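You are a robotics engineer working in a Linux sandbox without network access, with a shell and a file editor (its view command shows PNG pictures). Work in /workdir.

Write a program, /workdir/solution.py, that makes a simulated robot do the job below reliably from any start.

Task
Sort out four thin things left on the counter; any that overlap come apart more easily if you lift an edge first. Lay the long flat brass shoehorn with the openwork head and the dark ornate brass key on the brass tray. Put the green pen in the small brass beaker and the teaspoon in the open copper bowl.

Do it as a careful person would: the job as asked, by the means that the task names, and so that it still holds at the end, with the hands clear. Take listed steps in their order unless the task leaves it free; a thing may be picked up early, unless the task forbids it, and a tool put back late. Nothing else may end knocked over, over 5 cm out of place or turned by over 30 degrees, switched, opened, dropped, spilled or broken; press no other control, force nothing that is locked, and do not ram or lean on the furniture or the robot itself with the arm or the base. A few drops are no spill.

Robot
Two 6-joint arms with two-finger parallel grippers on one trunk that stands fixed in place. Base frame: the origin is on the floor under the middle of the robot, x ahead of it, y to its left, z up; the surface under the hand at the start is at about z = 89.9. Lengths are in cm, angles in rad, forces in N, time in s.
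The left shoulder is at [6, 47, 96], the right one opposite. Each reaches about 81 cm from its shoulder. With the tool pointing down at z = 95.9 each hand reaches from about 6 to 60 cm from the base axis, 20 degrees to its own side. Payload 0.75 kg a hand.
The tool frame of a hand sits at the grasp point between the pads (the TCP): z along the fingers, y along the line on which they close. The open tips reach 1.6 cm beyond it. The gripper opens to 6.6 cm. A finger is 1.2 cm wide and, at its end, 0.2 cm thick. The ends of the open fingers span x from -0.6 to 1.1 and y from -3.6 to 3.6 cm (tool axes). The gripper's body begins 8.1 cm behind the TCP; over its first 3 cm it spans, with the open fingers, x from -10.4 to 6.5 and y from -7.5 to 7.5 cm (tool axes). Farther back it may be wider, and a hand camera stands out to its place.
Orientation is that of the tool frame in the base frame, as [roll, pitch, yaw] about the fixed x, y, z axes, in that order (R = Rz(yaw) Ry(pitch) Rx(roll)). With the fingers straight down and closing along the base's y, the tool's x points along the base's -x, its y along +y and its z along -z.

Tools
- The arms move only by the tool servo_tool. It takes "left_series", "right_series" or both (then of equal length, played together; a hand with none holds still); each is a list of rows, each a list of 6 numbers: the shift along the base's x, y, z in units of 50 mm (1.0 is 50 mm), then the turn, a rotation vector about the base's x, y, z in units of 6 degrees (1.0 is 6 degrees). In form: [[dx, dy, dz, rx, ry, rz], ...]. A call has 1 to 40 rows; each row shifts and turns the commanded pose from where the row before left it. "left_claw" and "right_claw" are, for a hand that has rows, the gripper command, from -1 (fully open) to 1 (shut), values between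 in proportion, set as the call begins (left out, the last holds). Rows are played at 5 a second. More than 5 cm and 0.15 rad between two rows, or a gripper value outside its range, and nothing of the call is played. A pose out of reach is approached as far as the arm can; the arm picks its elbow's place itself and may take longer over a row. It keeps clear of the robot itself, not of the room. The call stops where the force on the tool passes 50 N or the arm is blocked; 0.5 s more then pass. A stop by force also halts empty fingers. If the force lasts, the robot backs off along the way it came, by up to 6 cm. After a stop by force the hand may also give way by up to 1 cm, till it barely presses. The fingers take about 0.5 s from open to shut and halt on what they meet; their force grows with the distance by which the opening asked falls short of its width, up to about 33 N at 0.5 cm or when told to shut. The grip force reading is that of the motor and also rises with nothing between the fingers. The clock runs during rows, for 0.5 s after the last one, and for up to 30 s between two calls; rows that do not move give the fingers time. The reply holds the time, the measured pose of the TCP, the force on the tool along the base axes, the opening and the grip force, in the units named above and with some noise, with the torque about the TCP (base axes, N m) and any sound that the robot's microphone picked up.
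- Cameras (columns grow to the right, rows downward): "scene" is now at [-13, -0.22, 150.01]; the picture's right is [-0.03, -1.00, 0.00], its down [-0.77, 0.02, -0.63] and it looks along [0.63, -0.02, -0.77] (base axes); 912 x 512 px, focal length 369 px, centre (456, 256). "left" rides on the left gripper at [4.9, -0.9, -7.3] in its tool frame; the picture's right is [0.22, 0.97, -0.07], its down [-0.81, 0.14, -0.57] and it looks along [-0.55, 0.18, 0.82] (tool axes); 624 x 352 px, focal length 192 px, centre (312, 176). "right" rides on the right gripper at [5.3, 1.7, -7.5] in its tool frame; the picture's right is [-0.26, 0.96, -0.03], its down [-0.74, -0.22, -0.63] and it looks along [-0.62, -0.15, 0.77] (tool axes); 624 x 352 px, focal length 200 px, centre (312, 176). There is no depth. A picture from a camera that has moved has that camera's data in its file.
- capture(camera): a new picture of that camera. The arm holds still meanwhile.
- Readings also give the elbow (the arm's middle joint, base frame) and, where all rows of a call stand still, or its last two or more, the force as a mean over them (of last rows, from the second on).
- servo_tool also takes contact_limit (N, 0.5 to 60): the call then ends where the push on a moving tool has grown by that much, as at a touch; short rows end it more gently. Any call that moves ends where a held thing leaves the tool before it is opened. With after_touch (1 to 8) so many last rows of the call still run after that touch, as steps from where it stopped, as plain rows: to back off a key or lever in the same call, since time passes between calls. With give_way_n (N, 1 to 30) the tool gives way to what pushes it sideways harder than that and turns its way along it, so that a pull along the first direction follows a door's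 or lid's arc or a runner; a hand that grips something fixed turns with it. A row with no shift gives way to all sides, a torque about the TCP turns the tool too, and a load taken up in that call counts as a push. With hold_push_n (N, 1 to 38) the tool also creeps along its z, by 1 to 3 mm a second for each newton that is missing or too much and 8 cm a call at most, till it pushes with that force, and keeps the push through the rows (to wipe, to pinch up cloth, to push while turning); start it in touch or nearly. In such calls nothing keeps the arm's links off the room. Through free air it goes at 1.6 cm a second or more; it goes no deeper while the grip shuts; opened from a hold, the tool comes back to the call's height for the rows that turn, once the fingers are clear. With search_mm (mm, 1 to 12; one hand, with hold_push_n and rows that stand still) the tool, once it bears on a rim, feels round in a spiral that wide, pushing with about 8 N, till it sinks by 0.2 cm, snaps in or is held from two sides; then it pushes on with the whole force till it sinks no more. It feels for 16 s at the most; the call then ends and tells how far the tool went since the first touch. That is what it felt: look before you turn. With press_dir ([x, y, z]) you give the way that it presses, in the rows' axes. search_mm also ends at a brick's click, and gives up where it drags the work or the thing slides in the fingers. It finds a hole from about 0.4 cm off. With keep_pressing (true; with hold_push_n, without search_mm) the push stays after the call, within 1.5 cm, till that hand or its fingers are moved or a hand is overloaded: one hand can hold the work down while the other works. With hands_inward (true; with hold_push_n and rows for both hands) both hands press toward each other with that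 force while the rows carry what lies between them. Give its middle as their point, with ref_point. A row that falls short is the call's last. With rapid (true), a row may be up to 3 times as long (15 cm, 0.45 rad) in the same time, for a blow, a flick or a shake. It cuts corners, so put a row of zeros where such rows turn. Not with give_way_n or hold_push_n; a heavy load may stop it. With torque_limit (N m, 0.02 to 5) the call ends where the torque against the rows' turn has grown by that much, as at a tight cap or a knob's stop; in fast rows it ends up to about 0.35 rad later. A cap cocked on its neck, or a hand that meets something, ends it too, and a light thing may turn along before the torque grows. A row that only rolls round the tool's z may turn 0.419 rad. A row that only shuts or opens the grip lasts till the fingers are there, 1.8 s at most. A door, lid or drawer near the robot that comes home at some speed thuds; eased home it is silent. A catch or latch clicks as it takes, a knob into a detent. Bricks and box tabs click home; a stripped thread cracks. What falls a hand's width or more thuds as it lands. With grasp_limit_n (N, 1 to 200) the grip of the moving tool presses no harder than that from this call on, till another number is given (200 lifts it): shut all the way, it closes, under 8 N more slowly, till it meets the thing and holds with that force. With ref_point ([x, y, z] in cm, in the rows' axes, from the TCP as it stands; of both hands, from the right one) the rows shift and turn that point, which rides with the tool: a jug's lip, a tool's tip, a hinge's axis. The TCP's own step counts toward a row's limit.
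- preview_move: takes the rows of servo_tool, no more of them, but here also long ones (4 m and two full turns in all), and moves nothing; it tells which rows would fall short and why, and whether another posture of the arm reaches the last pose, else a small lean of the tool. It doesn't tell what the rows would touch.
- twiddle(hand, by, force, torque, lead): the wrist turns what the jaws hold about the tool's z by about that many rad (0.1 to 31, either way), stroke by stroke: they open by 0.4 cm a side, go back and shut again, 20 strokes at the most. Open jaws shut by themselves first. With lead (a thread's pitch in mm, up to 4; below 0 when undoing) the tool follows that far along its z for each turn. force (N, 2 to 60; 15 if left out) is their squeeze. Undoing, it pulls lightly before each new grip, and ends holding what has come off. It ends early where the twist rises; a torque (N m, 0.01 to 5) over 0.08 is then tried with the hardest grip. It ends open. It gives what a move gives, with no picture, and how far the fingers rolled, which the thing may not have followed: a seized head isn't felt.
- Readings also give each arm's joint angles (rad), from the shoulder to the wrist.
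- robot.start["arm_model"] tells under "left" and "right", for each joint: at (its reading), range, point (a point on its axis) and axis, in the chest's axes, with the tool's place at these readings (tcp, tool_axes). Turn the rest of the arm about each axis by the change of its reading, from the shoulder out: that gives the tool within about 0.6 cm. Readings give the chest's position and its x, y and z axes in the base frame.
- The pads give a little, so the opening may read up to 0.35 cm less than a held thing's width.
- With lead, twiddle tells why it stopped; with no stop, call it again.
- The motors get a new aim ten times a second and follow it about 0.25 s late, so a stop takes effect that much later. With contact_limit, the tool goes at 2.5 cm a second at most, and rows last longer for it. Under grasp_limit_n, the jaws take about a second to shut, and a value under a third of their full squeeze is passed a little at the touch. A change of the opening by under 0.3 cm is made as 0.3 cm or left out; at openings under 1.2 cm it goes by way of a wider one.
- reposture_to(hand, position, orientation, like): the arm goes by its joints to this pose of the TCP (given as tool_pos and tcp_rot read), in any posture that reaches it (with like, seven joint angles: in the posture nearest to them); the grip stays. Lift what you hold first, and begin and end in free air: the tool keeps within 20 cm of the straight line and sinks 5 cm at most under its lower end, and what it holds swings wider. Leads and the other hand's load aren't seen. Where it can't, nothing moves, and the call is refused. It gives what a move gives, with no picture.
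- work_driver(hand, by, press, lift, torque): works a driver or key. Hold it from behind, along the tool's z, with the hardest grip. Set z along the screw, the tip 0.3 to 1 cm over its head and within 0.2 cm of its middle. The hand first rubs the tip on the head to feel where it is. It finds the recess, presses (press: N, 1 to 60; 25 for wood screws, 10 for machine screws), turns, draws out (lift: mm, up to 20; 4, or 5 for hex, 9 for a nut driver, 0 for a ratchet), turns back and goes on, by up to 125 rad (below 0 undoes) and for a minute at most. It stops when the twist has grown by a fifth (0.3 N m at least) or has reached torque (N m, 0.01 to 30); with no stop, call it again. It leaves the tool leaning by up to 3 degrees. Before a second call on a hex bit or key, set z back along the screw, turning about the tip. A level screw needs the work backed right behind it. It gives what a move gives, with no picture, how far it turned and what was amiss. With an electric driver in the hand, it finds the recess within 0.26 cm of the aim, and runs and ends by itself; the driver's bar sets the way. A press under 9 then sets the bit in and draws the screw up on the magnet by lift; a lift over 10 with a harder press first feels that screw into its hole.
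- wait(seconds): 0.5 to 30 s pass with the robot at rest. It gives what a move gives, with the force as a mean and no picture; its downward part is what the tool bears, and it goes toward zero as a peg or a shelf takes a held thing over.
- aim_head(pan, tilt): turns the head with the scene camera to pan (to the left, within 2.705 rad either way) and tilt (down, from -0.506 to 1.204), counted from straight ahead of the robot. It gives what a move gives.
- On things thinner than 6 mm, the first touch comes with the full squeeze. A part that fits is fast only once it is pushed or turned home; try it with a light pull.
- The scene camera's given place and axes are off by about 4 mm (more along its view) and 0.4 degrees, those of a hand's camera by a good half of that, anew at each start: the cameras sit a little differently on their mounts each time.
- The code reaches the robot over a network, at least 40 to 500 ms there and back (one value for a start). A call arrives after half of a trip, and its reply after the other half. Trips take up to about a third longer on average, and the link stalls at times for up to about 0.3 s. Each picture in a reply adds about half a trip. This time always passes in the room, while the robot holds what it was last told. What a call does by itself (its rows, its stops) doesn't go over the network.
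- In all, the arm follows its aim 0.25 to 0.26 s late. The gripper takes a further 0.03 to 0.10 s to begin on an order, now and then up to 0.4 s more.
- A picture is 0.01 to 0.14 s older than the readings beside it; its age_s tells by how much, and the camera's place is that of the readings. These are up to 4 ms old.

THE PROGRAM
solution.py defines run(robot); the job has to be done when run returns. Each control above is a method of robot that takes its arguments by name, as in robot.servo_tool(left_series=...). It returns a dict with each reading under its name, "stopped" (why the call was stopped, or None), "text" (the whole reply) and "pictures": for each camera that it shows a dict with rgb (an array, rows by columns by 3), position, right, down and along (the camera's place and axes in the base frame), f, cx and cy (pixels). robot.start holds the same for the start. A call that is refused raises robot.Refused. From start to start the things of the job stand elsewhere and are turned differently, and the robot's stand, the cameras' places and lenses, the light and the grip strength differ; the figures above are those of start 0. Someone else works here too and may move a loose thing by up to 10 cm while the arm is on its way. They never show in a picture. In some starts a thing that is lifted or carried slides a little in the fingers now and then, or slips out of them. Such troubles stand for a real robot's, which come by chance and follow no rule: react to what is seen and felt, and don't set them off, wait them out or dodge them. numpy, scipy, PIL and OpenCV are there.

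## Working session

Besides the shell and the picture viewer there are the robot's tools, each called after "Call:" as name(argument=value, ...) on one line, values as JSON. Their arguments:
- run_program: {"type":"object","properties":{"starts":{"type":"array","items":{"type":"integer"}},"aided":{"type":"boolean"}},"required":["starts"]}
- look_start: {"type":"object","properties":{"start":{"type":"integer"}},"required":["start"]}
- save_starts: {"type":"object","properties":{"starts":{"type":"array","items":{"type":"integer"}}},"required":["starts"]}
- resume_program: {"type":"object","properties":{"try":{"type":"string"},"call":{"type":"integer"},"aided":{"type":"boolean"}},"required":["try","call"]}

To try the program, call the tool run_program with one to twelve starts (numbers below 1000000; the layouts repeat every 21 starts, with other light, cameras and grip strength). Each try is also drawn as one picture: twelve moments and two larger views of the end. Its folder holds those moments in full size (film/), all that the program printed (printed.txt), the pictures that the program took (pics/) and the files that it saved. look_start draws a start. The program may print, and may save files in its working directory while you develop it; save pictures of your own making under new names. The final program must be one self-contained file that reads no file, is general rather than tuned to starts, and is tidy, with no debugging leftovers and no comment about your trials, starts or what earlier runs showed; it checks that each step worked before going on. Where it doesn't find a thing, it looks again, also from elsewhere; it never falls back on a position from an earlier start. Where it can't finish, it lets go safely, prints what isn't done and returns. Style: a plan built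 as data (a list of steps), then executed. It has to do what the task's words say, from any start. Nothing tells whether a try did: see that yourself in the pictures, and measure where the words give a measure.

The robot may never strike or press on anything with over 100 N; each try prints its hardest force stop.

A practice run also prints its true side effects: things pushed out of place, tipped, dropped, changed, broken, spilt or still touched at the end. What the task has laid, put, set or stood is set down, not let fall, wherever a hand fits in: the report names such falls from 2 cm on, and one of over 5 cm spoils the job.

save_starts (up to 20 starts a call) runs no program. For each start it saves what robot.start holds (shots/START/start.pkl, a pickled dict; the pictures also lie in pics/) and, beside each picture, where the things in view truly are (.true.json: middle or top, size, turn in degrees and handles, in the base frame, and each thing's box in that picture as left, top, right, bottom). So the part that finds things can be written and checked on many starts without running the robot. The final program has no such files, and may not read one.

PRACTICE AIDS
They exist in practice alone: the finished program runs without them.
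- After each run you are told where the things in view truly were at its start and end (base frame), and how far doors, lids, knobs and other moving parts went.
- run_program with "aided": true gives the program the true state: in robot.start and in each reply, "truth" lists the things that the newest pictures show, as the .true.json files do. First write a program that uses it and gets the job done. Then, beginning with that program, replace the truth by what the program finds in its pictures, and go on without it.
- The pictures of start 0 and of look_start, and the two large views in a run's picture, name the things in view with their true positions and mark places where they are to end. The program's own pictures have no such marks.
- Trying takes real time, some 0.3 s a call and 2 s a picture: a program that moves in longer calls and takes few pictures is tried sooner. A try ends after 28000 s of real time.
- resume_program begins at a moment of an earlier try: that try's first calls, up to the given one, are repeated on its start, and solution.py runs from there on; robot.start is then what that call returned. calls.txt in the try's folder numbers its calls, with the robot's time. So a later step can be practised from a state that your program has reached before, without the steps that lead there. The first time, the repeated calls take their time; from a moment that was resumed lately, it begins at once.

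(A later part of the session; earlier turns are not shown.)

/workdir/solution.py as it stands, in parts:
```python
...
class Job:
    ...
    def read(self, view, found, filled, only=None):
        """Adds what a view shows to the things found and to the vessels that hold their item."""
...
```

```bash
cd /workdir && sed -n 830,1162p solution.py
```

```text
        self.failed_grasps = {name: [] for name in ITEMS}
        self.held = self.route = None
        self.level_is_felt = False

    def picture(self, camera):
        return self.robot.capture(camera=camera)["pictures"][camera]

    def scene_view(self):
        view = View(self.picture("scene"), self.scene_offset)
        for arm in self.arms:
            centres, radii = arm.outline(arm.pose, arm.opening)
            view.hide_balls(centres, radii + 1.3)
        return view

    def hand_view(self, arm):
        view = View(self.picture(arm.side))
        view.hide_fingers(arm)
        return view

    def close_view(self, arm, place):
        """A picture from a hand that points at a place from above, leaning the more the farther off that is."""
        lean = np.clip(1.3 * (apart(place, shift(*arm.shoulder)) - 45), 0, 35)
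        over = (place @ turn("z", arm.angles(place @ DOWN)[0]) @ shift(-2 - 18 * np.tan(np.radians(lean)), 0, 18)
                @ turn("y", -lean) @ DOWN)
        with noted("Looking with a hand"):
            self.travel(arm, arm.within_reach(over, 57))
        view = self.hand_view(arm)
        self.tidy_up()
        return view

    def whereabouts(self, name):
        """Where to look for a thing: where it was let go or first seen, or else among the other items."""
        others = [pose for other, pose in self.last_known.items() if other in ITEMS] or [WORKSPACE]
        return shift(*self.last_known.get(name, np.mean(others, 0))[:2, 3], self.world.level)

    def survey(self, steps):
        """Finds things anew, with the hands' cameras where the head's leaves doubt; gives the first step not done."""
        found, filled = {}, set()
        self.read(self.scene_view(), found, filled)
        for step in steps:
            for name, least in ((step.place, CLEAR), (step.item, STRONG if self.misses[step.item] else SURE)):
                place = self.whereabouts(name)
                for arm in sorted(self.arms, key=lambda arm: length(arm.wrist(place))):
                    if step.place not in filled and found.get(name, UNSEEN).score < least:
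                        self.read(self.close_view(arm, place), found, filled, only=name)
            if not self.is_done(step):
                return step
        return None

    def read(self, view, found, filled, only=None):
        """Adds what a view shows to the things found and to the vessels that hold their item."""
        whole = copy.deepcopy(view)
        for name in [*LANDMARKS, *PLAINEST_FIRST]:
            if only in (None, name):
                inside = self.sighting_in_vessel(whole, name, found)
                if inside:
                    view.hide_thing(name, inside.pose)
                match = self.best_sighting(view, name, found) if name in ITEMS else view.find(name, self.world.level)
                if match.score > max(STRONG if self.was_put_in_vessel(name) else CLEAR, found.get(name, UNSEEN).score):
                    found[name] = match
                    self.last_known.setdefault(name, match.pose)
                elif inside:
                    filled.add(PLACES[name])
                    found.pop(name, None)
            if name in found:
                view.hide_thing(name, found[name].pose, name in filled)
        self.world.poses, self.world.filled = {name: match.pose for name, match in found.items()}, set(filled)

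    def was_put_in_vessel(self, name):
        return name in self.world.delivered and PLACES[name] in WALLS

    def sighting_in_vessel(self, view, name, found):
        """The match of an item in the vessel where it was put, if it is to be seen there."""
        vessel = PLACES.get(name)
        if not self.was_put_in_vessel(name) or vessel not in found:
            return None
        match = view.find_in_vessel(name, vessel, found[vessel].pose)
        return match if match.score > IN_VESSEL[vessel] else None

    def best_sighting(self, view, name, found):
        """The best match of an item: rather near its whereabouts, and not where the hand twice saw nothing."""
        view, near = copy.deepcopy(view), self.whereabouts(name)
        for first, second in zip(self.misses[name], self.misses[name][1:]):
            if apart(first, second) < 2:
                view.hide_thing(name, second @ np.diag([1.2, 2, 1, 1]))
        if name in LOOKALIKES:
            score, pose = view.find(LOOKALIKES[name], self.world.level)
            if score > UNMISTAKABLE:
                view.hide_thing(LOOKALIKES[name], pose)
        matches = [view.find(name, self.world.level), view.find_around(name, near)]
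        if "tray" in found:
            tray = found["tray"].pose
            score, pose = view.find_on_tray(name, tray)
            expected = name in self.world.delivered and PLACES[name] == "tray" and lies_on_tray(name, pose, tray)
            matches.append(Match(score + 0.15 * (expected and score > FAINT), pose))
        return best(Match(score - 0.1 * (apart(pose, near) > 16) - 0.3 * (apart(pose, near) > 45), pose)
                    for score, pose in matches)

    def is_done(self, step):
        poses = self.world.poses
        if step.place != "tray":
            return step.place in self.world.filled
        return step.item in poses and "tray" in poses and lies_on_tray(step.item, poses[step.item], poses["tray"])

    def travel(self, arm, goal):
        if self.held:
            load = item_balls(self.held)
            load[:, :3] = apply(np.linalg.inv(self.route.grasp), load[:, :3])
            arm.follow(plan_path(self.world, arm, goal, arm.opening, load))
        else:
            arm.follow(plan_path(self.world, arm, goal, FULL_OPENING), FULL_OPENING)

    def clear_view(self):
        for arm in self.arms:
            with noted(f"Clearing the view of the {arm.side} hand"):
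                arm.move(arm.rest, stride=3)
        self.robot.aim_head(pan=0.0, tilt=0.8)

    def feel_level(self):
        """Feels for the counter's height at a free place between the things."""
        world = self.world
        world.mark_ground()
        poses = shift(*world.ground.T, world.level + FINGERTIP) @ DOWN
        crowding = excess(6, world.room(poses[:, :3, 3])) ** 2
        costs = np.array([crowding + tool_costs(world, arm, poses, HOVER, FULL_OPENING)
                          + np.abs(length(arm.wrist(poses)) - 48) / 10 for arm in self.arms])
        if not np.isfinite(costs).any():
            raise Setback("there is no free place to feel for the counter")
        side, index = np.unravel_index(costs.argmin(), costs.shape)
        arm = self.arms[side]
        self.travel(arm, shift(z=5) @ poses[index])
        arm.set_opening(0.6)
        if not any(arm.lower_to(shift(z=-depth) @ poses[index], reserve=2.0) for depth in (0, 3)):
            raise Setback("the counter is not to be felt")
        world.level, self.level_is_felt = arm.height - FINGERTIP, True

    def sight(self, name, reach, least):
        """Finds an item with the hand's camera, near where it was; gives the tool pose that takes it."""
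        route, expected = self.route, self.world.poses[name]
        expected = shift(z=min(route.arm.height - (expected @ route.grasp)[2, 3], 0)) @ expected
        match = self.hand_view(route.arm).find_close(name, expected, reach, route.grip.x)
        if match.score < least:
            self.misses[name].append(expected)
            raise Setback("it is not where it was seen")
        x, y, _ = apply(match.pose, [[route.grip.x, 0, 0]])[0]
        self.world.poses[name] = shift(x, y, expected[2, 3]) @ turn("z", heading(match.pose)) @ shift(-route.grip.x)
        goal = self.world.poses[name] @ route.grasp
        if apart(goal, route.arm.within_reach(goal)) > 0:
            raise Setback("it lies out of reach for this grasp")
        return goal

    def straddle(self, name):
        """Lowers the open fingers to the surface on either side of an item, steering by the hand's camera."""
        arm, grip = self.route.arm, self.route.grip
        goal = self.sight(name, (4, 3), CLEAR)
        arm.move(arm.within_reach(shift(*HOVER) @ goal), grip.opening, stride=1)
        for _ in range(3):
            arm.lower_to(shift(z=1.6) @ self.sight(name, (3, 2.5), FAINT))
            goal = self.sight(name, (1.5, 1.5), FAINT)
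            if arm.height > goal[2, 3] + 0.8 or apart(goal, arm.pose) < 0.8:
                arm.aim(goal, arm.command[2, 3])
                arm.lower_to(goal, reserve=1.0)
                goal = self.sight(name, (1.5, 1.5), FAINT)
                along, across, _ = apply(np.linalg.inv(arm.pose), [goal[:3, 3]])[0]
                if abs(along) < 0.8 and abs(across) < (grip.opening - ITEMS[name].width) / 2:
                    return
            arm.lift_off(2.5)
        self.failed_grasps[name].append(self.route.grasp)
        raise Setback("the fingers did not get round it")

    def calibrate(self, name, seen):
        """Shifts what the scene camera has found so that its match of an item agrees with the hand's."""
        poses = self.world.poses
        error = ((poses[name] - seen.pose) @ [self.route.grip.x, 0, 0, 1])[:3] * [1, 1, 0]
        if seen.score > CLEAR and length(self.scene_offset + error) < 3:
            self.scene_offset += error
            poses.update({other: shift(*error) @ poses[other] for other in poses.keys() - {name}})

    def hand_is_empty(self):
        """Whether the jaws have shut on nothing; of a flat item that was lifted, the robot must report the loss."""
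        arm = self.route.arm
        in_doubt = self.held in FLAT and self.is_lifted() and "left the tool" not in arm.reading["text"]
        return arm.opening < EMPTY and not in_doubt

    def is_lifted(self):
        return self.route.arm.height > self.world.level + FINGERTIP + 1.5

    def check_hold(self):
        empty = self.hand_is_empty()
        if empty or self.route.arm.opening > ITEMS[self.held].width + 0.6:
            self.failed_grasps[self.held].append(self.route.grasp)
            raise Setback("it is not between the fingers" if empty else "it sits badly in the fingers")

    def pinch(self, name):
        """Shuts the jaws. Strongly canted ones lift off the surface as they shut, and are lowered again halfway."""
        arm, grasp = self.route.arm, self.route.grasp
        if abs(grasp[2, 1]) > np.sin(np.radians(self.route.grip.cant + 1)):
            arm.set_opening(ITEMS[name].width + 0.7)
            arm.lower_to(self.world.poses[name] @ grasp, reserve=1.0)
        arm.set_opening(0)

    def take(self, name):
        arm, pose = self.route.arm, self.world.poses[name]
        self.travel(arm, arm.within_reach(pose @ self.route.grasp @ shift(z=-10), 59))
        seen = self.scene_view().find_close(name, pose, (4, 3), self.route.grip.x)
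        self.straddle(name)
        self.calibrate(name, seen)
        self.route = plan_spot(self.world, self.route, name, self.route.place)
        self.held = name
        self.world.delivered.discard(name)
        self.pinch(name)
        self.check_hold()
        arm.lift_off(3)
        self.check_hold()

    def has_moved(self, place, lowered):
        """Checks a place with the scene camera, past the arm, and notes where it has gone."""
        if place == "counter":
            return False
        view, known = self.scene_view(), self.world.poses[place]
        match, still = view.find(place, self.world.level), view.scores(place, known[None])[0]
        way = apart(match.pose, known)
        if way > 1 + 2 * lowered and match.score > max(CLEAR, still + 0.1) + 0.15 * lowered:
            self.world.relocate(place, match.pose)
            return True
        if way > 2 and still < FAINT and not lowered:
            raise Setback(f"the {place} is no longer to be seen")
        return False

    def line_up(self):
        """Steers the held item's lower end over its spot by the scene camera, and notes where it hangs."""
        arm, name = self.route.arm, self.held
        end = [-5 * np.sign(self.route.grip.x), 0, ITEMS[name].height, 1]
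        for _ in range(3):
            view, pose = View(self.picture("scene"), self.scene_offset), arm.pose @ np.linalg.inv(self.route.grasp)
            match = view.find_held(name, pose)
            error, ray = ((match.pose - pose) @ end)[:3], pose[:3, 3] - view.position
            error -= ray * (error @ ray) / (ray @ ray)
            if match.score < IN_HAND or length(error) < 0.5:
                return
            self.route = self.route._replace(grasp=np.linalg.inv(shift(*error) @ pose) @ arm.pose)
            arm.rise_to(arm.within_reach(self.route.above))

    def bring(self):
        """Carries the held item over its spot and lowers it, following the place if that is moved."""
        arm, place = self.route.arm, self.route.place
        for _ in range(4):
            self.travel(arm, self.route.above)
            arm.rise_to(self.route.above)
            if place == "beaker":
                self.line_up()
            self.check_hold()
            if not self.has_moved(place, lowered=False):
                arm.lower_to(self.route.goal)
                if not self.has_moved(place, lowered=True) and arm.height < self.route.goal[2, 3] + 2.5:
                    return
                arm.lift_off(self.route.above[2, 3] - arm.height)
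            self.route = plan_spot(self.world, self.route, self.held, place)
        raise Setback(f"it can't be lowered to its place at the {place}")

    def let_go(self):
        """Opens the fingers, and notes whether the item was last over its place."""
        arm, name = self.route.arm, self.held
        place = PLACES[name]
        last = arm.pose @ np.linalg.inv(self.route.grasp)
        if apart(last, self.world.poses[place]) < (WALLS[place][-1][0] + 1 if place in WALLS else 10):
            self.world.delivered.add(name)
        self.last_known[name], self.held = last, None
        del self.world.poses[name]
        arm.set_opening(min(max(release_opening(name), arm.opening + 0.8), FULL_OPENING))

    def set_aside(self):
        """Lays the held item on the counter, or else on whatever is under it."""
        arm, floor = self.route.arm, self.world.level + FINGERTIP
        if self.is_lifted() and not self.hand_is_empty():
            try:
                self.route = plan_spot(self.world, self.route, self.held, "counter")
                self.bring()
            except Setback:
                with noted(f"Setting the {self.held} down"):
                    if not self.hand_is_empty():
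                        arm.lower_to(shift(z=floor - arm.height) @ arm.pose)
        self.let_go()

    def park(self, arm):
        """Draws the empty hand out along its fingers and takes it to its rest."""
        level = abs(arm.pose[2, 2]) < 0.8 and arm.height > self.world.level + 4
        if level:
            arm.lift_off(0.6)
            arm.move(arm.command @ shift(z=-2), max(arm.opening, 2.5), stride=1)
        arm.lift_off(1.5 if level else 3)
        arm.move(arm.within_reach(shift(z=2) @ arm.command @ shift(z=-4), 59.5), stride=1)
        self.travel(arm, arm.rest)

    def carry_out(self, step):
        missing = [name for name in step if name not in self.world.poses]
        if missing:
            raise Setback(f"the {missing[0]} is not to be seen")
        self.route = plan_route(self.world, self.arms, step, self.failed_grasps[step.item])
        self.take(step.item)
        self.bring()
        self.let_go()

    def tidy_up(self):
        """Sets down whatever is still held and takes the hands clear."""
        for _ in range(3):
            with noted("Taking the hands clear"):
                if self.held:
                    self.set_aside()
                for arm in self.arms:
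                    if apart(arm.command, arm.rest) > 3:
                        self.park(arm)
                return

    def execute(self, plan):
        """Works through the plan; a fresh look after each attempt tells which step is the first not yet done."""
        attempts = Counter()
        while step := self.survey([step for step in plan if attempts[step] < MOST_ATTEMPTS]):
            attempts[step] += 1 if set(step) <= self.world.poses.keys() else 3
            with noted(f"The {step.item}"):
                if self.level_is_felt:
                    self.carry_out(step)
                else:
                    self.feel_level()
            self.tidy_up()


def run(robot):
    job = Job(robot)
    job.clear_view()
    job.execute(PLAN)
    for step in PLAN:
        print(f"{'Done' if job.is_done(step) else 'Not done'}: {step.item} to the {step.place}")
```

```bash
cd /workdir && cat mk.sh && python - <<'E'
import re
for f in ['a_base','c_arm','b_vision','d_plan','e_job']:
    p=f'src/{f}.py'; s=open(p).read()
    s=s.strip('\n')+'\n'
    if f!='a_base': s='\n\n'+s
    open(p,'w').write(s)
E
sh mk.sh; grep -n -B3 -A1 "^# -----" solution.py | head -50; python -m pyflakes solution.py 2>&1 | head; python -m pycodestyle --max-line-length=120 solution.py 2>&1 | head
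```

```text
cat src/a_base.py src/c_arm.py src/b_vision.py src/d_plan.py src/e_job.py $@ > solution.py; python3 -c "import solution"; wc -l solution.py
1162 solution.py
52-    """An action did not work out; the step starts again from a fresh look."""
53-
54-
55:# ---------------------------------------------------------------- geometry
56-
--
102-    return np.maximum(value - limit, 0)
103-
104-
105:# ---------------------------------------------------------------- arms
106-
--
273-        return False
274-
275-
276:# ---------------------------------------------------------------- vision
277-
--
496-            self.hide(apply(pose, patch))
497-
498-
499:# ---------------------------------------------------------------- planning
500-
--
794-    return arm.within_reach(shift(z=sag) @ min(paths, key=lambda path: path[0])[1], LONGEST_REACH)
795-
796-
797:# ---------------------------------------------------------------- the job
798-
python3.13: No module named pyflakes
python3.13: No module named pycodestyle
```

Call:
run_program(starts=[220,221,222,223,224,225,226,227,228,229,260,251])

```text
start 220: the program ran to its end; ended at 780 s after 415 calls; force stops 0; side effects: none; picture: runs/030_start220/film.png
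truly, at the start (base frame, cm): brass big key middle [38.2, -15.1, 90.4], turned -91.0 degrees; tarnished brass tray middle [56.8, -17.5, 90.9], turned -91.0 degrees; teaspoon middle [45.2, -1.7, 90.8], turned -91.0 degrees; copper weighing bowl middle [57.3, 3.4, 92.6], turned 59.0 degrees; brass shoehorn middle [38.9, -2.8, 90.4], turned -11.0 degrees; pen middle [33.7, 25.6, 90.6], turned -140.0 degrees; brass beaker middle [57.3, 25.2, 93.9], turned 54.0 degrees
truly, at the end (base frame, cm): brass big key middle [33.3, -10.2, 90.4], turned 160.0 degrees; tarnished brass tray middle [56.6, -17.4, 90.9], turned -91.0 degrees; teaspoon middle [58.7, 5.1, 93.8], turned -149.0 degrees; copper weighing bowl middle [57.3, 3.4, 92.6], turned 59.0 degrees; brass shoehorn middle [57.1, -17.0, 91.0], turned -31.0 degrees; pen middle [57.4, 23.1, 97.3], turned 78.0 degrees; brass beaker middle [57.3, 25.2, 93.9], turned 54.0 degrees; mug middle [60.1, -56.5, 94.9], turned 109.0 degrees; guarantee card middle [58.5, -35.0, 90.3], turned -1.0 degrees; steel teapot lid middle [58.8, -71.5, 101.4], turned 29.0 degrees; coin middle [52.6, 71.1, 90.2], turned -91.0 degrees; steel teapot middle [58.7, -71.5, 95.6], turned 29.0 degrees; coin middle [56.6, 71.6, 90.2], turned 89.0 degrees; top right unit drawer middle [46.6, -64.3, 78.0], slid to 0.0 (shut 0.0, open 47.5); card reader enter key middle [55.6, 75.9, 92.6], slid to -0.0 (shut 0.0, open 0.2)
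truly, parts that move: top right unit drawer slides from 0 (shut) to 475 (open) mm: 0 at the start, 0 to 0 on the way, 0 at the end; card reader enter key slides from 0 (shut) to 2 (open) mm: -0 at the start, -0 to -0 on the way, -0 at the end; counter kettle bail turns from 0 (shut) to 70 (open) degrees: 0 at the start, 0 to 0 on the way, 0 at the end; right stock cupboard door turns from 0 (shut) to 108 (open) degrees: 0 at the start, 0 to 0 on the way, 0 at the end; left hot plate heat dial turns from 210 (shut) to 0 (open) degrees: 210 at the start, 210 to 210 on the way, 210 at the end; shop scale tare button slides from 0 (shut) to 2 (open) mm: -0 at the start, -0 to -0 on the way, -0 at the end; left stock cupboard door turns from 0 (shut) to 108 (open) degrees: 0 at the start, 0 to 0 on the way, 0 at the end; counter clamp spindle slides from 0 (shut) to 16 (open) mm: -0 at the start, -0 to -0 on the way, -0 at the end
The shoehorn: stopped in row 5 (right hand): the held thing left the tool; the commanded pose is now the measured one
The key: stopped in row 3 (right hand): the held thing left the tool; the commanded pose is now the measured one
The key: stopped in row 5 (right hand): the held thing left the tool; the commanded pose is now the measured one
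The key: stopped in row 5 (right hand): the held thing left the tool; the commanded pose is now the measured one
The key: stopped in row 5 (right hand): the held thing left the tool; the commanded pose is now the measured one
The key: stopped in row 6 (right hand): the held thing left the tool; the commanded pose is now the measured one
The key: stopped in row 5 (right hand): the held thing left the tool; the commanded pose is now the measured one
The key: stopped in row 6 (right hand): the held thing left the tool; the commanded pose is now the measured one
The key: stopped in row 6 (right hand): the held thing left the tool; the commanded pose is now the measured one
The key: stopped in row 5 (right hand): the held thing left the tool; the commanded pose is now the measured one
Done: shoehorn to the tray
Not done: key to the tray
Done: pen to the beaker
Done: teaspoon to the bowl

start 221: the program ran to its end; ended at 309 s after 170 calls; force stops 0; side effects: none; picture: runs/030_start221/film.png
truly, at the start (base frame, cm): brass big key middle [46.2, -16.9, 91.0], turned -84.0 degrees; tarnished brass tray middle [64.3, -17.6, 91.5], turned -87.0 degrees; teaspoon middle [51.4, -2.8, 91.5], turned -84.0 degrees; copper weighing bowl middle [58.6, 5.3, 93.2], turned -88.0 degrees; brass shoehorn middle [45.3, -4.7, 91.0], turned -4.0 degrees; pen middle [41.5, 14.6, 91.2], turned 41.0 degrees; brass beaker middle [62.5, 15.2, 94.5], turned 168.0 degrees
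truly, at the end (base frame, cm): brass big key middle [60.4, -13.5, 91.3], turned -14.0 degrees; tarnished brass tray middle [64.3, -17.6, 91.5], turned -87.0 degrees; teaspoon middle [59.8, 6.4, 94.4], turned -136.0 degrees; copper weighing bowl middle [58.3, 5.0, 93.2], turned -88.0 degrees; brass shoehorn middle [64.4, -17.6, 91.6], turned -27.0 degrees; pen middle [63.7, 13.4, 97.7], turned 123.0 degrees; brass beaker middle [62.5, 15.2, 94.5], turned 168.0 degrees; coin middle [49.1, 70.4, 90.9], turned -84.0 degrees; coin middle [53.0, 71.4, 90.9], turned -84.0 degrees; card reader enter key middle [51.5, 75.6, 93.2], slid to -0.0 (shut 0.0, open 0.2); gift card middle [29.7, 81.8, 90.8], turned -4.0 degrees; card reader cancel key middle [50.6, 78.7, 93.2], slid to -0.0 (shut 0.0, open 0.2); card reader five key middle [54.2, 78.0, 93.8], slid to -0.0 (shut 0.0, open 0.2)
truly, parts that move: shop scale tare button slides from 0 (shut) to 2 (open) mm: -0 at the start, -0 to -0 on the way, -0 at the end; card reader enter key slides from 0 (shut) to 2 (open) mm: -0 at the start, -0 to -0 on the way, -0 at the end; card reader cancel key slides from 0 (shut) to 2 (open) mm: -0 at the start, -0 to -0 on the way, -0 at the end; card reader five key slides from 0 (shut) to 2 (open) mm: -0 at the start, -0 to -0 on the way, -0 at the end; right stock cupboard door turns from 0 (shut) to 108 (open) degrees: 0 at the start, 0 to 0 on the way, 0 at the end; counter kettle bail turns from 0 (shut) to 70 (open) degrees: 0 at the start, 0 to 0 on the way, 0 at the end; left hot plate heat dial turns from 210 (shut) to 0 (open) degrees: 210 at the start, 210 to 210 on the way, 210 at the end; left stock cupboard door turns from 0 (shut) to 108 (open) degrees: 0 at the start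, 0 to 0 on the way, 0 at the end
Done: shoehorn to the tray
Done: key to the tray
Done: pen to the beaker
Done: teaspoon to the bowl

start 222: the program ran to its end; ended at 313 s after 174 calls; force stops 0; side effects: none; picture: runs/030_start222/film.png
truly, at the start (base frame, cm): brass big key middle [41.0, -18.3, 90.3], turned -90.0 degrees; tarnished brass tray middle [59.5, -21.1, 90.8], turned -90.0 degrees; teaspoon middle [47.7, -4.8, 90.8], turned -90.0 degrees; copper weighing bowl middle [60.0, 4.5, 92.6], turned -167.0 degrees; brass shoehorn middle [41.4, -6.0, 90.3], turned -10.0 degrees; pen middle [40.8, 8.5, 90.6], turned -15.0 degrees; brass beaker middle [54.1, 20.7, 93.8], turned -72.0 degrees
truly, at the end (base frame, cm): brass big key middle [55.8, -16.9, 90.6], turned -19.0 degrees; tarnished brass tray middle [59.5, -21.1, 90.8], turned -90.0 degrees; teaspoon middle [61.1, 5.6, 93.6], turned -132.0 degrees; copper weighing bowl middle [59.8, 4.2, 92.6], turned -169.0 degrees; brass shoehorn middle [59.9, -20.8, 90.9], turned -31.0 degrees; pen middle [54.7, 18.6, 97.2], turned 88.0 degrees; brass beaker middle [54.1, 20.7, 93.8], turned -72.0 degrees; coin middle [53.2, 68.3, 90.2], turned -90.0 degrees; guarantee card middle [61.8, -37.7, 90.2], turned 0.0 degrees; mug middle [63.9, -59.2, 94.8], turned 110.0 degrees; coin middle [57.2, 68.8, 90.2], turned -90.0 degrees; gift card middle [35.2, 81.7, 90.1], turned -10.0 degrees
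truly, parts that move: right stock cupboard door turns from 0 (shut) to 108 (open) degrees: 0 at the start, 0 to 0 on the way, 0 at the end; counter kettle bail turns from 0 (shut) to 70 (open) degrees: 0 at the start, 0 to 0 on the way, 0 at the end; left hot plate heat dial turns from 210 (shut) to 0 (open) degrees: 210 at the start, 210 to 210 on the way, 210 at the end; counter clamp spindle slides from 0 (shut) to 16 (open) mm: -0 at the start, -0 to -0 on the way, -0 at the end; counter pressure cooker yoke turns from 0 (shut) to 70 (open) degrees: 0 at the start, 0 to 0 on the way, 0 at the end; counter pressure cooker clamp screw turns from 0 (shut) to 1080 (open) degrees: -0 at the start, -0 to -0 on the way, -0 at the end
Done: shoehorn to the tray
Done: key to the tray
Done: pen to the beaker
Done: teaspoon to the bowl

start 223: the program ran to its end; ended at 351 s after 187 calls; force stops 0; side effects: none; picture: runs/030_start223/film.png
truly, at the start (base frame, cm): brass big key middle [41.1, -13.5, 90.2], turned -89.0 degrees; tarnished brass tray middle [59.2, -15.7, 90.7], turned -95.0 degrees; teaspoon middle [47.7, 0.1, 90.6], turned -89.0 degrees; copper weighing bowl middle [59.5, 10.7, 92.4], turned -102.0 degrees; brass shoehorn middle [41.4, -1.2, 90.2], turned -9.0 degrees; pen middle [38.8, 17.6, 90.4], turned 100.0 degrees; brass beaker middle [62.8, 21.2, 93.7], turned -174.0 degrees
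truly, at the end (base frame, cm): brass big key middle [55.5, -11.4, 90.5], turned -17.0 degrees; tarnished brass tray middle [59.2, -15.6, 90.7], turned -95.0 degrees; teaspoon middle [59.6, 8.7, 93.5], turned 86.0 degrees; copper weighing bowl middle [59.5, 10.7, 92.4], turned -102.0 degrees; brass shoehorn middle [59.5, -15.7, 90.7], turned -35.0 degrees; pen middle [63.3, 19.2, 97.1], turned 109.0 degrees; brass beaker middle [62.8, 21.2, 93.7], turned -174.0 degrees; mug middle [64.3, -54.2, 94.7], turned 111.0 degrees; coin middle [52.7, 73.1, 90.0], turned -89.0 degrees; steel teapot lid middle [63.5, -69.2, 101.2], turned 31.0 degrees; guarantee card middle [62.0, -32.8, 90.0], turned 1.0 degrees
truly, parts that move: top right unit drawer slides from 0 (shut) to 475 (open) mm: 0 at the start, 0 to 0 on the way, 0 at the end; counter kettle bail turns from 0 (shut) to 70 (open) degrees: 0 at the start, 0 to 0 on the way, 0 at the end; right stock cupboard door turns from 0 (shut) to 108 (open) degrees: 0 at the start, 0 to 0 on the way, 0 at the end; left hot plate heat dial turns from 210 (shut) to 0 (open) degrees: 210 at the start, 210 to 210 on the way, 210 at the end; counter pressure cooker yoke turns from 0 (shut) to 70 (open) degrees: 0 at the start, 0 to 0 on the way, 0 at the end; counter clamp spindle slides from 0 (shut) to 16 (open) mm: -0 at the start, -0 to -0 on the way, -0 at the end; counter pressure cooker clamp screw turns from 0 (shut) to 1080 (open) degrees: -0 at the start, -0 to -0 on the way, -0 at the end; shop scale tare button slides from 0 (shut) to 2 (open) mm: -0 at the start, -0 to -0 on the way, -0 at the end
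The key: it is not where it was seen
Done: shoehorn to the tray
Done: key to the tray
Done: pen to the beaker
Done: teaspoon to the bowl

start 224: the program ran to its end; ended at 347 s after 179 calls; force stops 0; side effects: none; picture: runs/030_start224/film.png
truly, at the start (base frame, cm): brass big key middle [42.0, -18.8, 90.1], turned -88.0 degrees; tarnished brass tray middle [60.8, -20.3, 90.6], turned -88.0 degrees; teaspoon middle [48.4, -5.1, 90.5], turned -88.0 degrees; copper weighing bowl middle [60.5, 5.1, 92.3], turned 61.0 degrees; brass shoehorn middle [42.2, -6.5, 90.1], turned -8.0 degrees; pen middle [33.5, 12.5, 90.3], turned -162.0 degrees; brass beaker middle [53.5, 25.5, 93.6], turned 43.0 degrees
truly, at the end (base frame, cm): brass big key middle [56.3, -16.2, 90.4], turned -11.0 degrees; tarnished brass tray middle [60.4, -20.2, 90.6], turned -87.0 degrees; teaspoon middle [61.4, 7.0, 93.5], turned -98.0 degrees; copper weighing bowl middle [60.4, 5.1, 92.3], turned 62.0 degrees; brass shoehorn middle [60.8, -19.7, 90.7], turned -27.0 degrees; pen middle [53.4, 23.2, 96.8], turned 88.0 degrees; brass beaker middle [53.5, 25.4, 93.6], turned 43.0 degrees; coin middle [52.3, 68.0, 89.9], turned -88.0 degrees; gift card middle [33.9, 81.0, 89.9], turned -8.0 degrees; coin middle [56.3, 68.6, 89.9], turned -88.0 degrees; guarantee card middle [63.3, -37.7, 90.0], turned 2.0 degrees; mug middle [65.9, -59.2, 94.6], turned 112.0 degrees
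truly, parts that move: shop scale tare button slides from 0 (shut) to 2 (open) mm: -0 at the start, -0 to -0 on the way, -0 at the end; left stock cupboard door turns from 0 (shut) to 108 (open) degrees: 0 at the start, 0 to 0 on the way, 0 at the end; counter kettle bail turns from 0 (shut) to 70 (open) degrees: 0 at the start, 0 to 0 on the way, 0 at the end; right stock cupboard door turns from 0 (shut) to 108 (open) degrees: 0 at the start, 0 to 0 on the way, 0 at the end; left hot plate heat dial turns from 210 (shut) to 0 (open) degrees: 210 at the start, 210 to 210 on the way, 210 at the end; counter pressure cooker yoke turns from 0 (shut) to 70 (open) degrees: 0 at the start, 0 to 0 on the way, 0 at the end; counter clamp spindle slides from 0 (shut) to 16 (open) mm: -0 at the start, -0 to -0 on the way, -0 at the end; counter pressure cooker clamp screw turns from 0 (shut) to 1080 (open) degrees: -0 at the start, -0 to -0 on the way, -0 at the end
The pen: it is not where it was seen
Done: shoehorn to the tray
Done: key to the tray
Done: pen to the beaker
Done: teaspoon to the bowl

start 225: the program ran to its end; ended at 345 s after 207 calls; force stops 0; side effects: none; picture: runs/030_start225/film.png
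truly, at the start (base frame, cm): brass big key middle [39.2, -18.4, 89.9], turned -89.0 degrees; tarnished brass tray middle [57.9, -20.3, 90.4], turned -89.0 degrees; teaspoon middle [45.8, -4.9, 90.4], turned -89.0 degrees; copper weighing bowl middle [59.7, 2.3, 92.2], turned 177.0 degrees; brass shoehorn middle [39.6, -6.1, 90.0], turned -9.0 degrees; pen middle [37.3, 12.1, 90.2], turned 145.0 degrees; brass beaker middle [61.1, 21.0, 93.4], turned 120.0 degrees
truly, at the end (base frame, cm): brass big key middle [55.5, -15.8, 90.2], turned -32.0 degrees; tarnished brass tray middle [57.9, -20.3, 90.4], turned -89.0 degrees; teaspoon middle [60.6, 4.1, 93.3], turned -126.0 degrees; copper weighing bowl middle [59.7, 2.3, 92.2], turned 177.0 degrees; brass shoehorn middle [58.3, -19.8, 90.5], turned -30.0 degrees; pen middle [60.5, 18.9, 96.9], turned 89.0 degrees; brass beaker middle [61.1, 20.9, 93.4], turned 120.0 degrees; coin middle [51.1, 68.2, 89.8], turned -89.0 degrees; guarantee card middle [60.1, -37.7, 89.8], turned 1.0 degrees; mug middle [62.2, -59.2, 94.4], turned 111.0 degrees; coin middle [55.1, 68.7, 89.8], turned 91.0 degrees; card reader enter key middle [54.0, 73.1, 92.1], slid to -0.0 (shut 0.0, open 0.2); gift card middle [33.0, 81.5, 89.7], turned -9.0 degrees; card reader cancel key middle [53.5, 76.3, 92.1], slid to -0.0 (shut 0.0, open 0.2); steel teapot lid middle [61.4, -74.2, 101.0], turned 31.0 degrees
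truly, parts that move: card reader enter key slides from 0 (shut) to 2 (open) mm: -0 at the start, -0 to -0 on the way, -0 at the end; card reader five key slides from 0 (shut) to 2 (open) mm: -0 at the start, -0 to -0 on the way, -0 at the end; card reader cancel key slides from 0 (shut) to 2 (open) mm: -0 at the start, -0 to -0 on the way, -0 at the end; counter kettle bail turns from 0 (shut) to 70 (open) degrees: 0 at the start, 0 to 0 on the way, 0 at the end; right stock cupboard door turns from 0 (shut) to 108 (open) degrees: 0 at the start, 0 to 0 on the way, 0 at the end; left hot plate heat dial turns from 210 (shut) to 0 (open) degrees: 210 at the start, 210 to 210 on the way, 210 at the end; shop scale tare button slides from 0 (shut) to 2 (open) mm: -0 at the start, -0 to -0 on the way, -0 at the end; counter clamp spindle slides from 0 (shut) to 16 (open) mm: -0 at the start, -0 to -0 on the way, -0 at the end
The key: stopped in row 5 (right hand): the held thing left the tool; the commanded pose is now the measured one
Done: shoehorn to the tray
Done: key to the tray
Done: pen to the beaker
Done: teaspoon to the bowl

start 226: the program ran to its end; ended at 322 s after 179 calls; force stops 0; side effects: teaspoon was let fall 3 cm into its place; picture: runs/030_start226/film.png
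truly, at the start (base frame, cm): brass big key middle [44.8, -15.1, 90.7], turned -96.0 degrees; tarnished brass tray middle [63.2, -19.2, 91.2], turned -96.0 degrees; teaspoon middle [53.0, -2.5, 91.1], turned -96.0 degrees; copper weighing bowl middle [61.5, 4.5, 92.9], turned -98.0 degrees; brass shoehorn middle [46.7, -2.9, 90.7], turned -16.0 degrees; pen middle [48.6, 19.6, 90.9], turned -1.0 degrees; brass beaker middle [62.8, 19.6, 94.2], turned -91.0 degrees
truly, at the end (base frame, cm): brass big key middle [60.0, -14.4, 91.0], turned -17.0 degrees; tarnished brass tray middle [63.1, -19.3, 91.2], turned -96.0 degrees; teaspoon middle [62.5, 7.2, 94.2], turned -135.0 degrees; copper weighing bowl middle [61.5, 4.5, 92.9], turned -98.0 degrees; brass shoehorn middle [63.6, -18.9, 91.3], turned -36.0 degrees; pen middle [63.7, 17.8, 97.6], turned 115.0 degrees; brass beaker middle [62.8, 19.6, 94.2], turned -91.0 degrees; mug middle [62.8, -58.4, 95.2], turned 104.0 degrees; steel teapot lid middle [60.1, -73.2, 101.7], turned 24.0 degrees; guarantee card middle [63.2, -36.8, 90.6], turned -6.0 degrees
truly, parts that move: top right unit drawer slides from 0 (shut) to 475 (open) mm: 0 at the start, 0 to 0 on the way, 0 at the end; counter kettle bail turns from 0 (shut) to 70 (open) degrees: 0 at the start, 0 to 0 on the way, 0 at the end; right stock cupboard door turns from 0 (shut) to 108 (open) degrees: 0 at the start, 0 to 0 on the way, 0 at the end; left hot plate heat dial turns from 210 (shut) to 0 (open) degrees: 210 at the start, 210 to 210 on the way, 210 at the end; shop scale tare button slides from 0 (shut) to 2 (open) mm: -0 at the start, -0 to -0 on the way, -0 at the end; left stock cupboard door turns from 0 (shut) to 108 (open) degrees: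 0 at the start, 0 to 0 on the way, 0 at the end; counter clamp spindle slides from 0 (shut) to 16 (open) mm: -0 at the start, -0 to -0 on the way, -0 at the end; counter pressure cooker yoke turns from 0 (shut) to 70 (open) degrees: 0 at the start, 0 to 0 on the way, 0 at the end
The pen: it is not where it was seen
Done: shoehorn to the tray
Done: key to the tray
Done: pen to the beaker
Done: teaspoon to the bowl

start 227: the program ran to its end; ended at 312 s after 176 calls; force stops 0; side effects: none; picture: runs/030_start227/film.png
truly, at the start (base frame, cm): brass big key middle [42.2, -21.9, 91.0], turned -87.0 degrees; tarnished brass tray middle [60.3, -22.3, 91.5], turned -92.0 degrees; teaspoon middle [48.3, -8.1, 91.5], turned -87.0 degrees; copper weighing bowl middle [57.8, 0.1, 93.3], turned -26.0 degrees; brass shoehorn middle [42.1, -9.6, 91.0], turned -7.0 degrees; pen middle [33.2, 14.1, 91.3], turned 7.0 degrees; brass beaker middle [62.8, 13.7, 94.5], turned 144.0 degrees
truly, at the end (base frame, cm): brass big key middle [57.3, -27.1, 91.3], turned -164.0 degrees; tarnished brass tray middle [60.3, -22.3, 91.5], turned -92.0 degrees; teaspoon middle [59.5, 1.5, 94.4], turned -125.0 degrees; copper weighing bowl middle [57.8, 0.1, 93.3], turned -26.0 degrees; brass shoehorn middle [60.5, -22.8, 91.6], turned -152.0 degrees; pen middle [61.7, 12.0, 97.9], turned 53.0 degrees; brass beaker middle [62.8, 13.6, 94.5], turned 143.0 degrees; coin middle [50.3, 65.1, 90.9], turned -87.0 degrees; coin middle [54.2, 65.8, 90.9], turned -87.0 degrees; card reader enter key middle [52.9, 70.1, 93.2], slid to -0.0 (shut 0.0, open 0.2); gift card middle [31.6, 77.6, 90.8], turned -7.0 degrees; card reader cancel key middle [52.3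, 73.4, 93.2], slid to -0.0 (shut 0.0, open 0.2); card reader five key middle [55.8, 72.4, 93.8], slid to -0.0 (shut 0.0, open 0.2); guarantee card middle [64.0, -40.3, 90.9], turned 3.0 degrees
truly, parts that move: card reader enter key slides from 0 (shut) to 2 (open) mm: -0 at the start, -0 to -0 on the way, -0 at the end; card reader cancel key slides from 0 (shut) to 2 (open) mm: -0 at the start, -0 to -0 on the way, -0 at the end; right stock cupboard door turns from 0 (shut) to 108 (open) degrees: 0 at the start, 0 to 0 on the way, 0 at the end; counter kettle bail turns from 0 (shut) to 70 (open) degrees: 0 at the start, 0 to 0 on the way, 0 at the end; left hot plate heat dial turns from 210 (shut) to 0 (open) degrees: 210 at the start, 210 to 210 on the way, 210 at the end; left stock cupboard door turns from 0 (shut) to 108 (open) degrees: 0 at the start, 0 to 0 on the way, 0 at the end; counter clamp spindle slides from 0 (shut) to 16 (open) mm: -0 at the start, -0 to -0 on the way, -0 at the end; counter pressure cooker yoke turns from 0 (shut) to 70 (open) degrees: 0 at the start, 0 to 0 on the way, 0 at the end
Done: shoehorn to the tray
Done: key to the tray
Done: pen to the beaker
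Done: teaspoon to the bowl

start 228: the program ran to its end; ended at 519 s after 257 calls; force stops 9, the hardest at 50 N; side effects: none; picture: runs/030_start228/film.png
truly, at the start (base frame, cm): brass big key middle [46.3, -26.2, 91.2], turned -84.0 degrees; tarnished brass tray middle [65.1, -26.2, 91.7], turned -84.0 degrees; teaspoon middle [51.5, -12.1, 91.7], turned -84.0 degrees; copper weighing bowl middle [61.7, -3.4, 93.5], turned 150.0 degrees; brass shoehorn middle [45.4, -14.0, 91.2], turned -4.0 degrees; pen middle [38.1, 6.6, 91.5], turned 30.0 degrees; brass beaker middle [51.2, 11.0, 94.7], turned -93.0 degrees; coin middle [49.4, 61.1, 91.1], turned -84.0 degrees; gift card middle [30.0, 72.5, 91.0], turned -4.0 degrees; card reader enter key middle [51.8, 66.2, 93.4], slid to -0.0 (shut 0.0, open 0.2); coin middle [53.3, 62.1, 91.1], turned -84.0 degrees; card reader cancel key middle [50.9, 69.4, 93.4], slid to -0.0 (shut 0.0, open 0.2); card reader five key middle [54.5, 68.7, 94.0], slid to -0.0 (shut 0.0, open 0.2); card reader middle [58.5, 69.7, 93.6], turned -76.0 degrees
truly, at the end (base frame, cm): brass big key middle [63.1, -31.1, 91.5], turned -156.0 degrees; tarnished brass tray middle [65.1, -26.2, 91.7], turned -84.0 degrees; teaspoon middle [63.1, -1.7, 94.6], turned -156.0 degrees; copper weighing bowl middle [61.7, -3.5, 93.5], turned 150.0 degrees; brass shoehorn middle [65.8, -27.3, 92.1], turned -146.0 degrees; pen middle [51.2, 8.8, 98.0], turned 86.0 degrees; brass beaker middle [51.2, 10.9, 94.7], turned -93.0 degrees; coin middle [49.4, 61.1, 91.1], turned -84.0 degrees; gift card middle [30.0, 72.5, 91.0], turned -4.0 degrees; card reader enter key middle [51.8, 66.2, 93.4], slid to -0.0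 (shut 0.0, open 0.2); coin middle [53.3, 62.1, 91.1], turned -84.0 degrees; card reader cancel key middle [50.9, 69.4, 93.4], slid to -0.0 (shut 0.0, open 0.2); card reader five key middle [54.5, 68.7, 94.0], slid to -0.0 (shut 0.0, open 0.2); card reader middle [58.5, 69.7, 93.6], turned -76.0 degrees
truly, parts that move: card reader enter key slides from 0 (shut) to 2 (open) mm: -0 at the start, -0 to -0 on the way, -0 at the end; card reader cancel key slides from 0 (shut) to 2 (open) mm: -0 at the start, -0 to -0 on the way, -0 at the end; card reader five key slides from 0 (shut) to 2 (open) mm: -0 at the start, -0 to -0 on the way, -0 at the end; right stock cupboard door turns from 0 (shut) to 108 (open) degrees: 0 at the start, 0 to 0 on the way, 0 at the end; counter kettle bail turns from 0 (shut) to 70 (open) degrees: 0 at the start, 0 to 0 on the way, 0 at the end; left hot plate heat dial turns from 210 (shut) to 0 (open) degrees: 210 at the start, 210 to 210 on the way, 210 at the end; left stock cupboard door turns from 0 (shut) to 108 (open) degrees: 0 at the start, 0 to 0 on the way, 0 at the end; shop scale tare button slides from 0 (shut) to 2 (open) mm: -0 at the start, -0 to -0 on the way, -0 at the end
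The teaspoon: stopped in row 16 (right hand): the force on the tool passed its limit at 50 N (the readings are from after the stop); the commanded pose is now the measured one
Setting the teaspoon down: stopped in row 3 (right hand): the force on the tool passed its limit at 50 N (the readings are from after the stop); the commanded pose is now the measured one
Taking the hands clear: stopped in row 5 (right hand): the force on the tool passed its limit at 50 N (the readings are from after the stop); the commanded pose is now the measured one
Taking the hands clear: stopped in row 4 (right hand): the force on the tool passed its limit at 50 N (the readings are from after the stop); the commanded pose is now the measured one
Taking the hands clear: stopped in row 4 (right hand): the force on the tool passed its limit at 50 N (the readings are from after the stop); the commanded pose is now the measured one
The teaspoon: stopped in row 3 (right hand): the force on the tool passed its limit at 50 N (the readings are from after the stop); the commanded pose is now the measured one
Taking the hands clear: stopped in row 2 (right hand): the force on the tool passed its limit at 50 N (the readings are from after the stop); the commanded pose is now the measured one
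Taking the hands clear: stopped in row 4 (right hand): the force on the tool passed its limit at 50 N (the readings are from after the stop); the commanded pose is now the measured one
The teaspoon: a pose was out of reach
Done: shoehorn to the tray
Done: key to the tray
Done: pen to the beaker
Done: teaspoon to the bowl

start 229: the program ran to its end; ended at 294 s after 167 calls; force stops 0; side effects: none; picture: runs/030_start229/film.png
truly, at the start (base frame, cm): brass big key middle [51.7, -30.6, 90.7], turned -84.0 degrees; tarnished brass tray middle [69.5, -29.3, 91.2], turned -92.0 degrees; teaspoon middle [57.0, -16.5, 91.2], turned -84.0 degrees; copper weighing bowl middle [66.2, -7.4, 92.9], turned -157.0 degrees; brass shoehorn middle [50.9, -18.3, 90.7], turned -4.0 degrees; pen middle [45.5, 3.8, 90.9], turned 68.0 degrees; brass beaker middle [62.8, 18.0, 94.2], turned 34.0 degrees; gift card middle [35.5, 68.2, 90.5], turned -4.0 degrees; coin middle [54.9, 56.7, 90.6], turned -84.0 degrees; card reader enter key middle [57.3, 61.9, 92.9], slid to -0.0 (shut 0.0, open 0.2); card reader cancel key middle [56.5, 65.1, 92.9], slid to -0.0 (shut 0.0, open 0.2); coin middle [58.8, 57.7, 90.6], turned -84.0 degrees; card reader five key middle [60.0, 64.3, 93.5], slid to -0.0 (shut 0.0, open 0.2)
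truly, at the end (base frame, cm): brass big key middle [66.6, -24.5, 91.0], turned -26.0 degrees; tarnished brass tray middle [69.5, -29.3, 91.2], turned -92.0 degrees; teaspoon middle [67.2, -5.6, 94.1], turned -132.0 degrees; copper weighing bowl middle [66.2, -7.4, 92.9], turned -157.0 degrees; brass shoehorn middle [69.6, -28.9, 91.3], turned -32.0 degrees; pen middle [63.9, 16.2, 97.6], turned -54.0 degrees; brass beaker middle [62.8, 18.0, 94.2], turned 34.0 degrees; gift card middle [35.5, 68.2, 90.5], turned -4.0 degrees; coin middle [54.9, 56.7, 90.6], turned -84.0 degrees; card reader enter key middle [57.3, 61.9, 92.9], slid to -0.0 (shut 0.0, open 0.2); card reader cancel key middle [56.5, 65.1, 92.9], slid to -0.0 (shut 0.0, open 0.2); coin middle [58.8, 57.7, 90.6], turned -84.0 degrees; card reader five key middle [60.0, 64.3, 93.5], slid to -0.0 (shut 0.0, open 0.2)
truly, parts that move: card reader enter key slides from 0 (shut) to 2 (open) mm: -0 at the start, -0 to -0 on the way, -0 at the end; card reader cancel key slides from 0 (shut) to 2 (open) mm: -0 at the start, -0 to -0 on the way, -0 at the end; card reader five key slides from 0 (shut) to 2 (open) mm: -0 at the start, -0 to -0 on the way, -0 at the end; right stock cupboard door turns from 0 (shut) to 108 (open) degrees: 0 at the start, 0 to 0 on the way, 0 at the end; counter kettle bail turns from 0 (shut) to 70 (open) degrees: 0 at the start, 0 to 0 on the way, 0 at the end; left hot plate heat dial turns from 210 (shut) to 0 (open) degrees: 210 at the start, 210 to 210 on the way, 210 at the end; shop scale tare button slides from 0 (shut) to 2 (open) mm: -0 at the start, -0 to -0 on the way, -0 at the end; left stock cupboard door turns from 0 (shut) to 108 (open) degrees: 0 at the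 start, 0 to 0 on the way, 0 at the end
Done: shoehorn to the tray
Done: key to the tray
Done: pen to the beaker
Done: teaspoon to the bowl

start 260: the program ran to its end; ended at 537 s after 271 calls; force stops 0; side effects: none; picture: runs/030_start260/film.png
truly, at the start (base frame, cm): brass big key middle [48.7, -27.6, 90.7], turned -83.0 degrees; tarnished brass tray middle [67.5, -27.4, 91.2], turned -83.0 degrees; teaspoon middle [53.9, -13.4, 91.1], turned -83.0 degrees; copper weighing bowl middle [60.2, -4.5, 92.9], turned -86.0 degrees; brass shoehorn middle [47.8, -15.3, 90.7], turned -3.0 degrees; pen middle [33.5, -6.0, 90.9], turned 84.0 degrees; brass beaker middle [66.3, 6.1, 94.2], turned 121.0 degrees; gift card middle [31.9, 71.1, 90.5], turned -3.0 degrees; coin middle [51.3, 59.8, 90.5], turned -83.0 degrees; card reader enter key middle [53.7, 64.9, 92.9], slid to -0.0 (shut 0.0, open 0.2); coin middle [55.3, 60.7, 90.5], turned -83.0 degrees; card reader cancel key middle [52.9, 68.1, 92.9], slid to -0.0 (shut 0.0, open 0.2); card reader five key middle [56.4, 67.3, 93.5], slid to -0.0 (shut 0.0, open 0.2)
truly, at the end (base frame, cm): brass big key middle [64.3, -32.9, 91.0], turned -165.0 degrees; tarnished brass tray middle [67.0, -28.0, 91.2], turned -82.0 degrees; teaspoon middle [60.9, -2.3, 94.1], turned -123.0 degrees; copper weighing bowl middle [59.9, -4.6, 92.9], turned -85.0 degrees; brass shoehorn middle [67.5, -28.3, 91.2], turned -142.0 degrees; pen middle [66.6, 4.2, 97.7], turned -84.0 degrees; brass beaker middle [66.3, 6.1, 94.2], turned 121.0 degrees; gift card middle [31.9, 71.1, 90.5], turned -3.0 degrees; coin middle [51.3, 59.8, 90.5], turned -83.0 degrees; card reader enter key middle [53.7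, 64.9, 92.9], slid to -0.0 (shut 0.0, open 0.2); coin middle [55.3, 60.7, 90.5], turned -83.0 degrees; card reader cancel key middle [52.9, 68.1, 92.9], slid to -0.0 (shut 0.0, open 0.2); card reader five key middle [56.4, 67.3, 93.5], slid to -0.0 (shut 0.0, open 0.2)
truly, parts that move: card reader enter key slides from 0 (shut) to 2 (open) mm: -0 at the start, -0 to -0 on the way, -0 at the end; card reader cancel key slides from 0 (shut) to 2 (open) mm: -0 at the start, -0 to -0 on the way, -0 at the end; card reader five key slides from 0 (shut) to 2 (open) mm: -0 at the start, -0 to -0 on the way, -0 at the end; right stock cupboard door turns from 0 (shut) to 108 (open) degrees: 0 at the start, 0 to 0 on the way, 0 at the end; counter kettle bail turns from 0 (shut) to 70 (open) degrees: -0 at the start, -0 to -0 on the way, -0 at the end; left hot plate heat dial turns from 210 (shut) to 0 (open) degrees: 210 at the start, 210 to 210 on the way, 210 at the end; counter pressure cooker clamp screw turns from 0 (shut) to 1080 (open) degrees: -0 at the start, -0 to -0 on the way, -0 at the end; counter clamp spindle slides from 0 (shut) to 16 (open) mm: -0 at the start, -0 to -0 on the way, -0 at the end
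The key: stopped in row 5 (right hand): the held thing left the tool; the commanded pose is now the measured one
The pen: it can't be lowered to its place at the beaker
Taking the hands clear: a pose was out of reach
Taking the hands clear: stopped in row 25 (left hand): the arm was blocked; the commanded pose is now the measured one
Taking the hands clear: a pose was out of reach
The pen: it is not where it was seen
Done: shoehorn to the tray
Done: key to the tray
Done: pen to the beaker
Done: teaspoon to the bowl

start 251: the program ran to its end; ended at 354 s after 183 calls; force stops 0; side effects: none; picture: runs/030_start251/film.png
truly, at the start (base frame, cm): brass big key middle [42.3, -22.7, 90.4], turned -86.0 degrees; tarnished brass tray middle [61.1, -23.4, 90.9], turned -86.0 degrees; teaspoon middle [48.1, -8.8, 90.9], turned -86.0 degrees; copper weighing bowl middle [56.9, -1.3, 92.7], turned 174.0 degrees; brass shoehorn middle [41.9, -10.4, 90.5], turned -6.0 degrees; pen middle [29.3, 19.0, 90.7], turned -136.0 degrees; brass beaker middle [62.4, 16.9, 93.9], turned 15.0 degrees
truly, at the end (base frame, cm): brass big key middle [57.4, -19.8, 90.7], turned -12.0 degrees; tarnished brass tray middle [61.2, -24.0, 90.9], turned -86.0 degrees; teaspoon middle [57.7, 0.6, 93.8], turned -121.0 degrees; copper weighing bowl middle [56.9, -1.3, 92.7], turned 174.0 degrees; brass shoehorn middle [61.7, -23.7, 91.0], turned -26.0 degrees; pen middle [62.0, 19.0, 97.2], turned -75.0 degrees; brass beaker middle [62.4, 16.9, 93.9], turned 15.0 degrees; coin middle [48.9, 64.4, 90.3], turned -86.0 degrees; card reader enter key middle [51.5, 69.5, 92.7], slid to -0.0 (shut 0.0, open 0.2); coin middle [52.8, 65.2, 90.3], turned -86.0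 degrees; gift card middle [29.9, 76.6, 90.2], turned -6.0 degrees; card reader cancel key middle [50.8, 72.7, 92.7], slid to -0.0 (shut 0.0, open 0.2); card reader five key middle [54.3, 71.8, 93.3], slid to -0.0 (shut 0.0, open 0.2); guarantee card middle [64.3, -40.7, 90.3], turned 4.0 degrees
truly, parts that move: card reader enter key slides from 0 (shut) to 2 (open) mm: -0 at the start, -0 to -0 on the way, -0 at the end; card reader cancel key slides from 0 (shut) to 2 (open) mm: -0 at the start, -0 to -0 on the way, -0 at the end; card reader five key slides from 0 (shut) to 2 (open) mm: -0 at the start, -0 to -0 on the way, -0 at the end; shop scale tare button slides from 0 (shut) to 2 (open) mm: -0 at the start, -0 to -0 on the way, -0 at the end; left stock cupboard door turns from 0 (shut) to 108 (open) degrees: 0 at the start, 0 to 0 on the way, 0 at the end; counter kettle bail turns from 0 (shut) to 70 (open) degrees: 0 at the start, 0 to 0 on the way, 0 at the end; left hot plate heat dial turns from 210 (shut) to 0 (open) degrees: 210 at the start, 210 to 210 on the way, 210 at the end; counter clamp spindle slides from 0 (shut) to 16 (open) mm: -0 at the start, -0 to -0 on the way, -0 at the end
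Done: shoehorn to the tray
Done: key to the tray
Done: pen to the beaker
Done: teaspoon to the bowl
```

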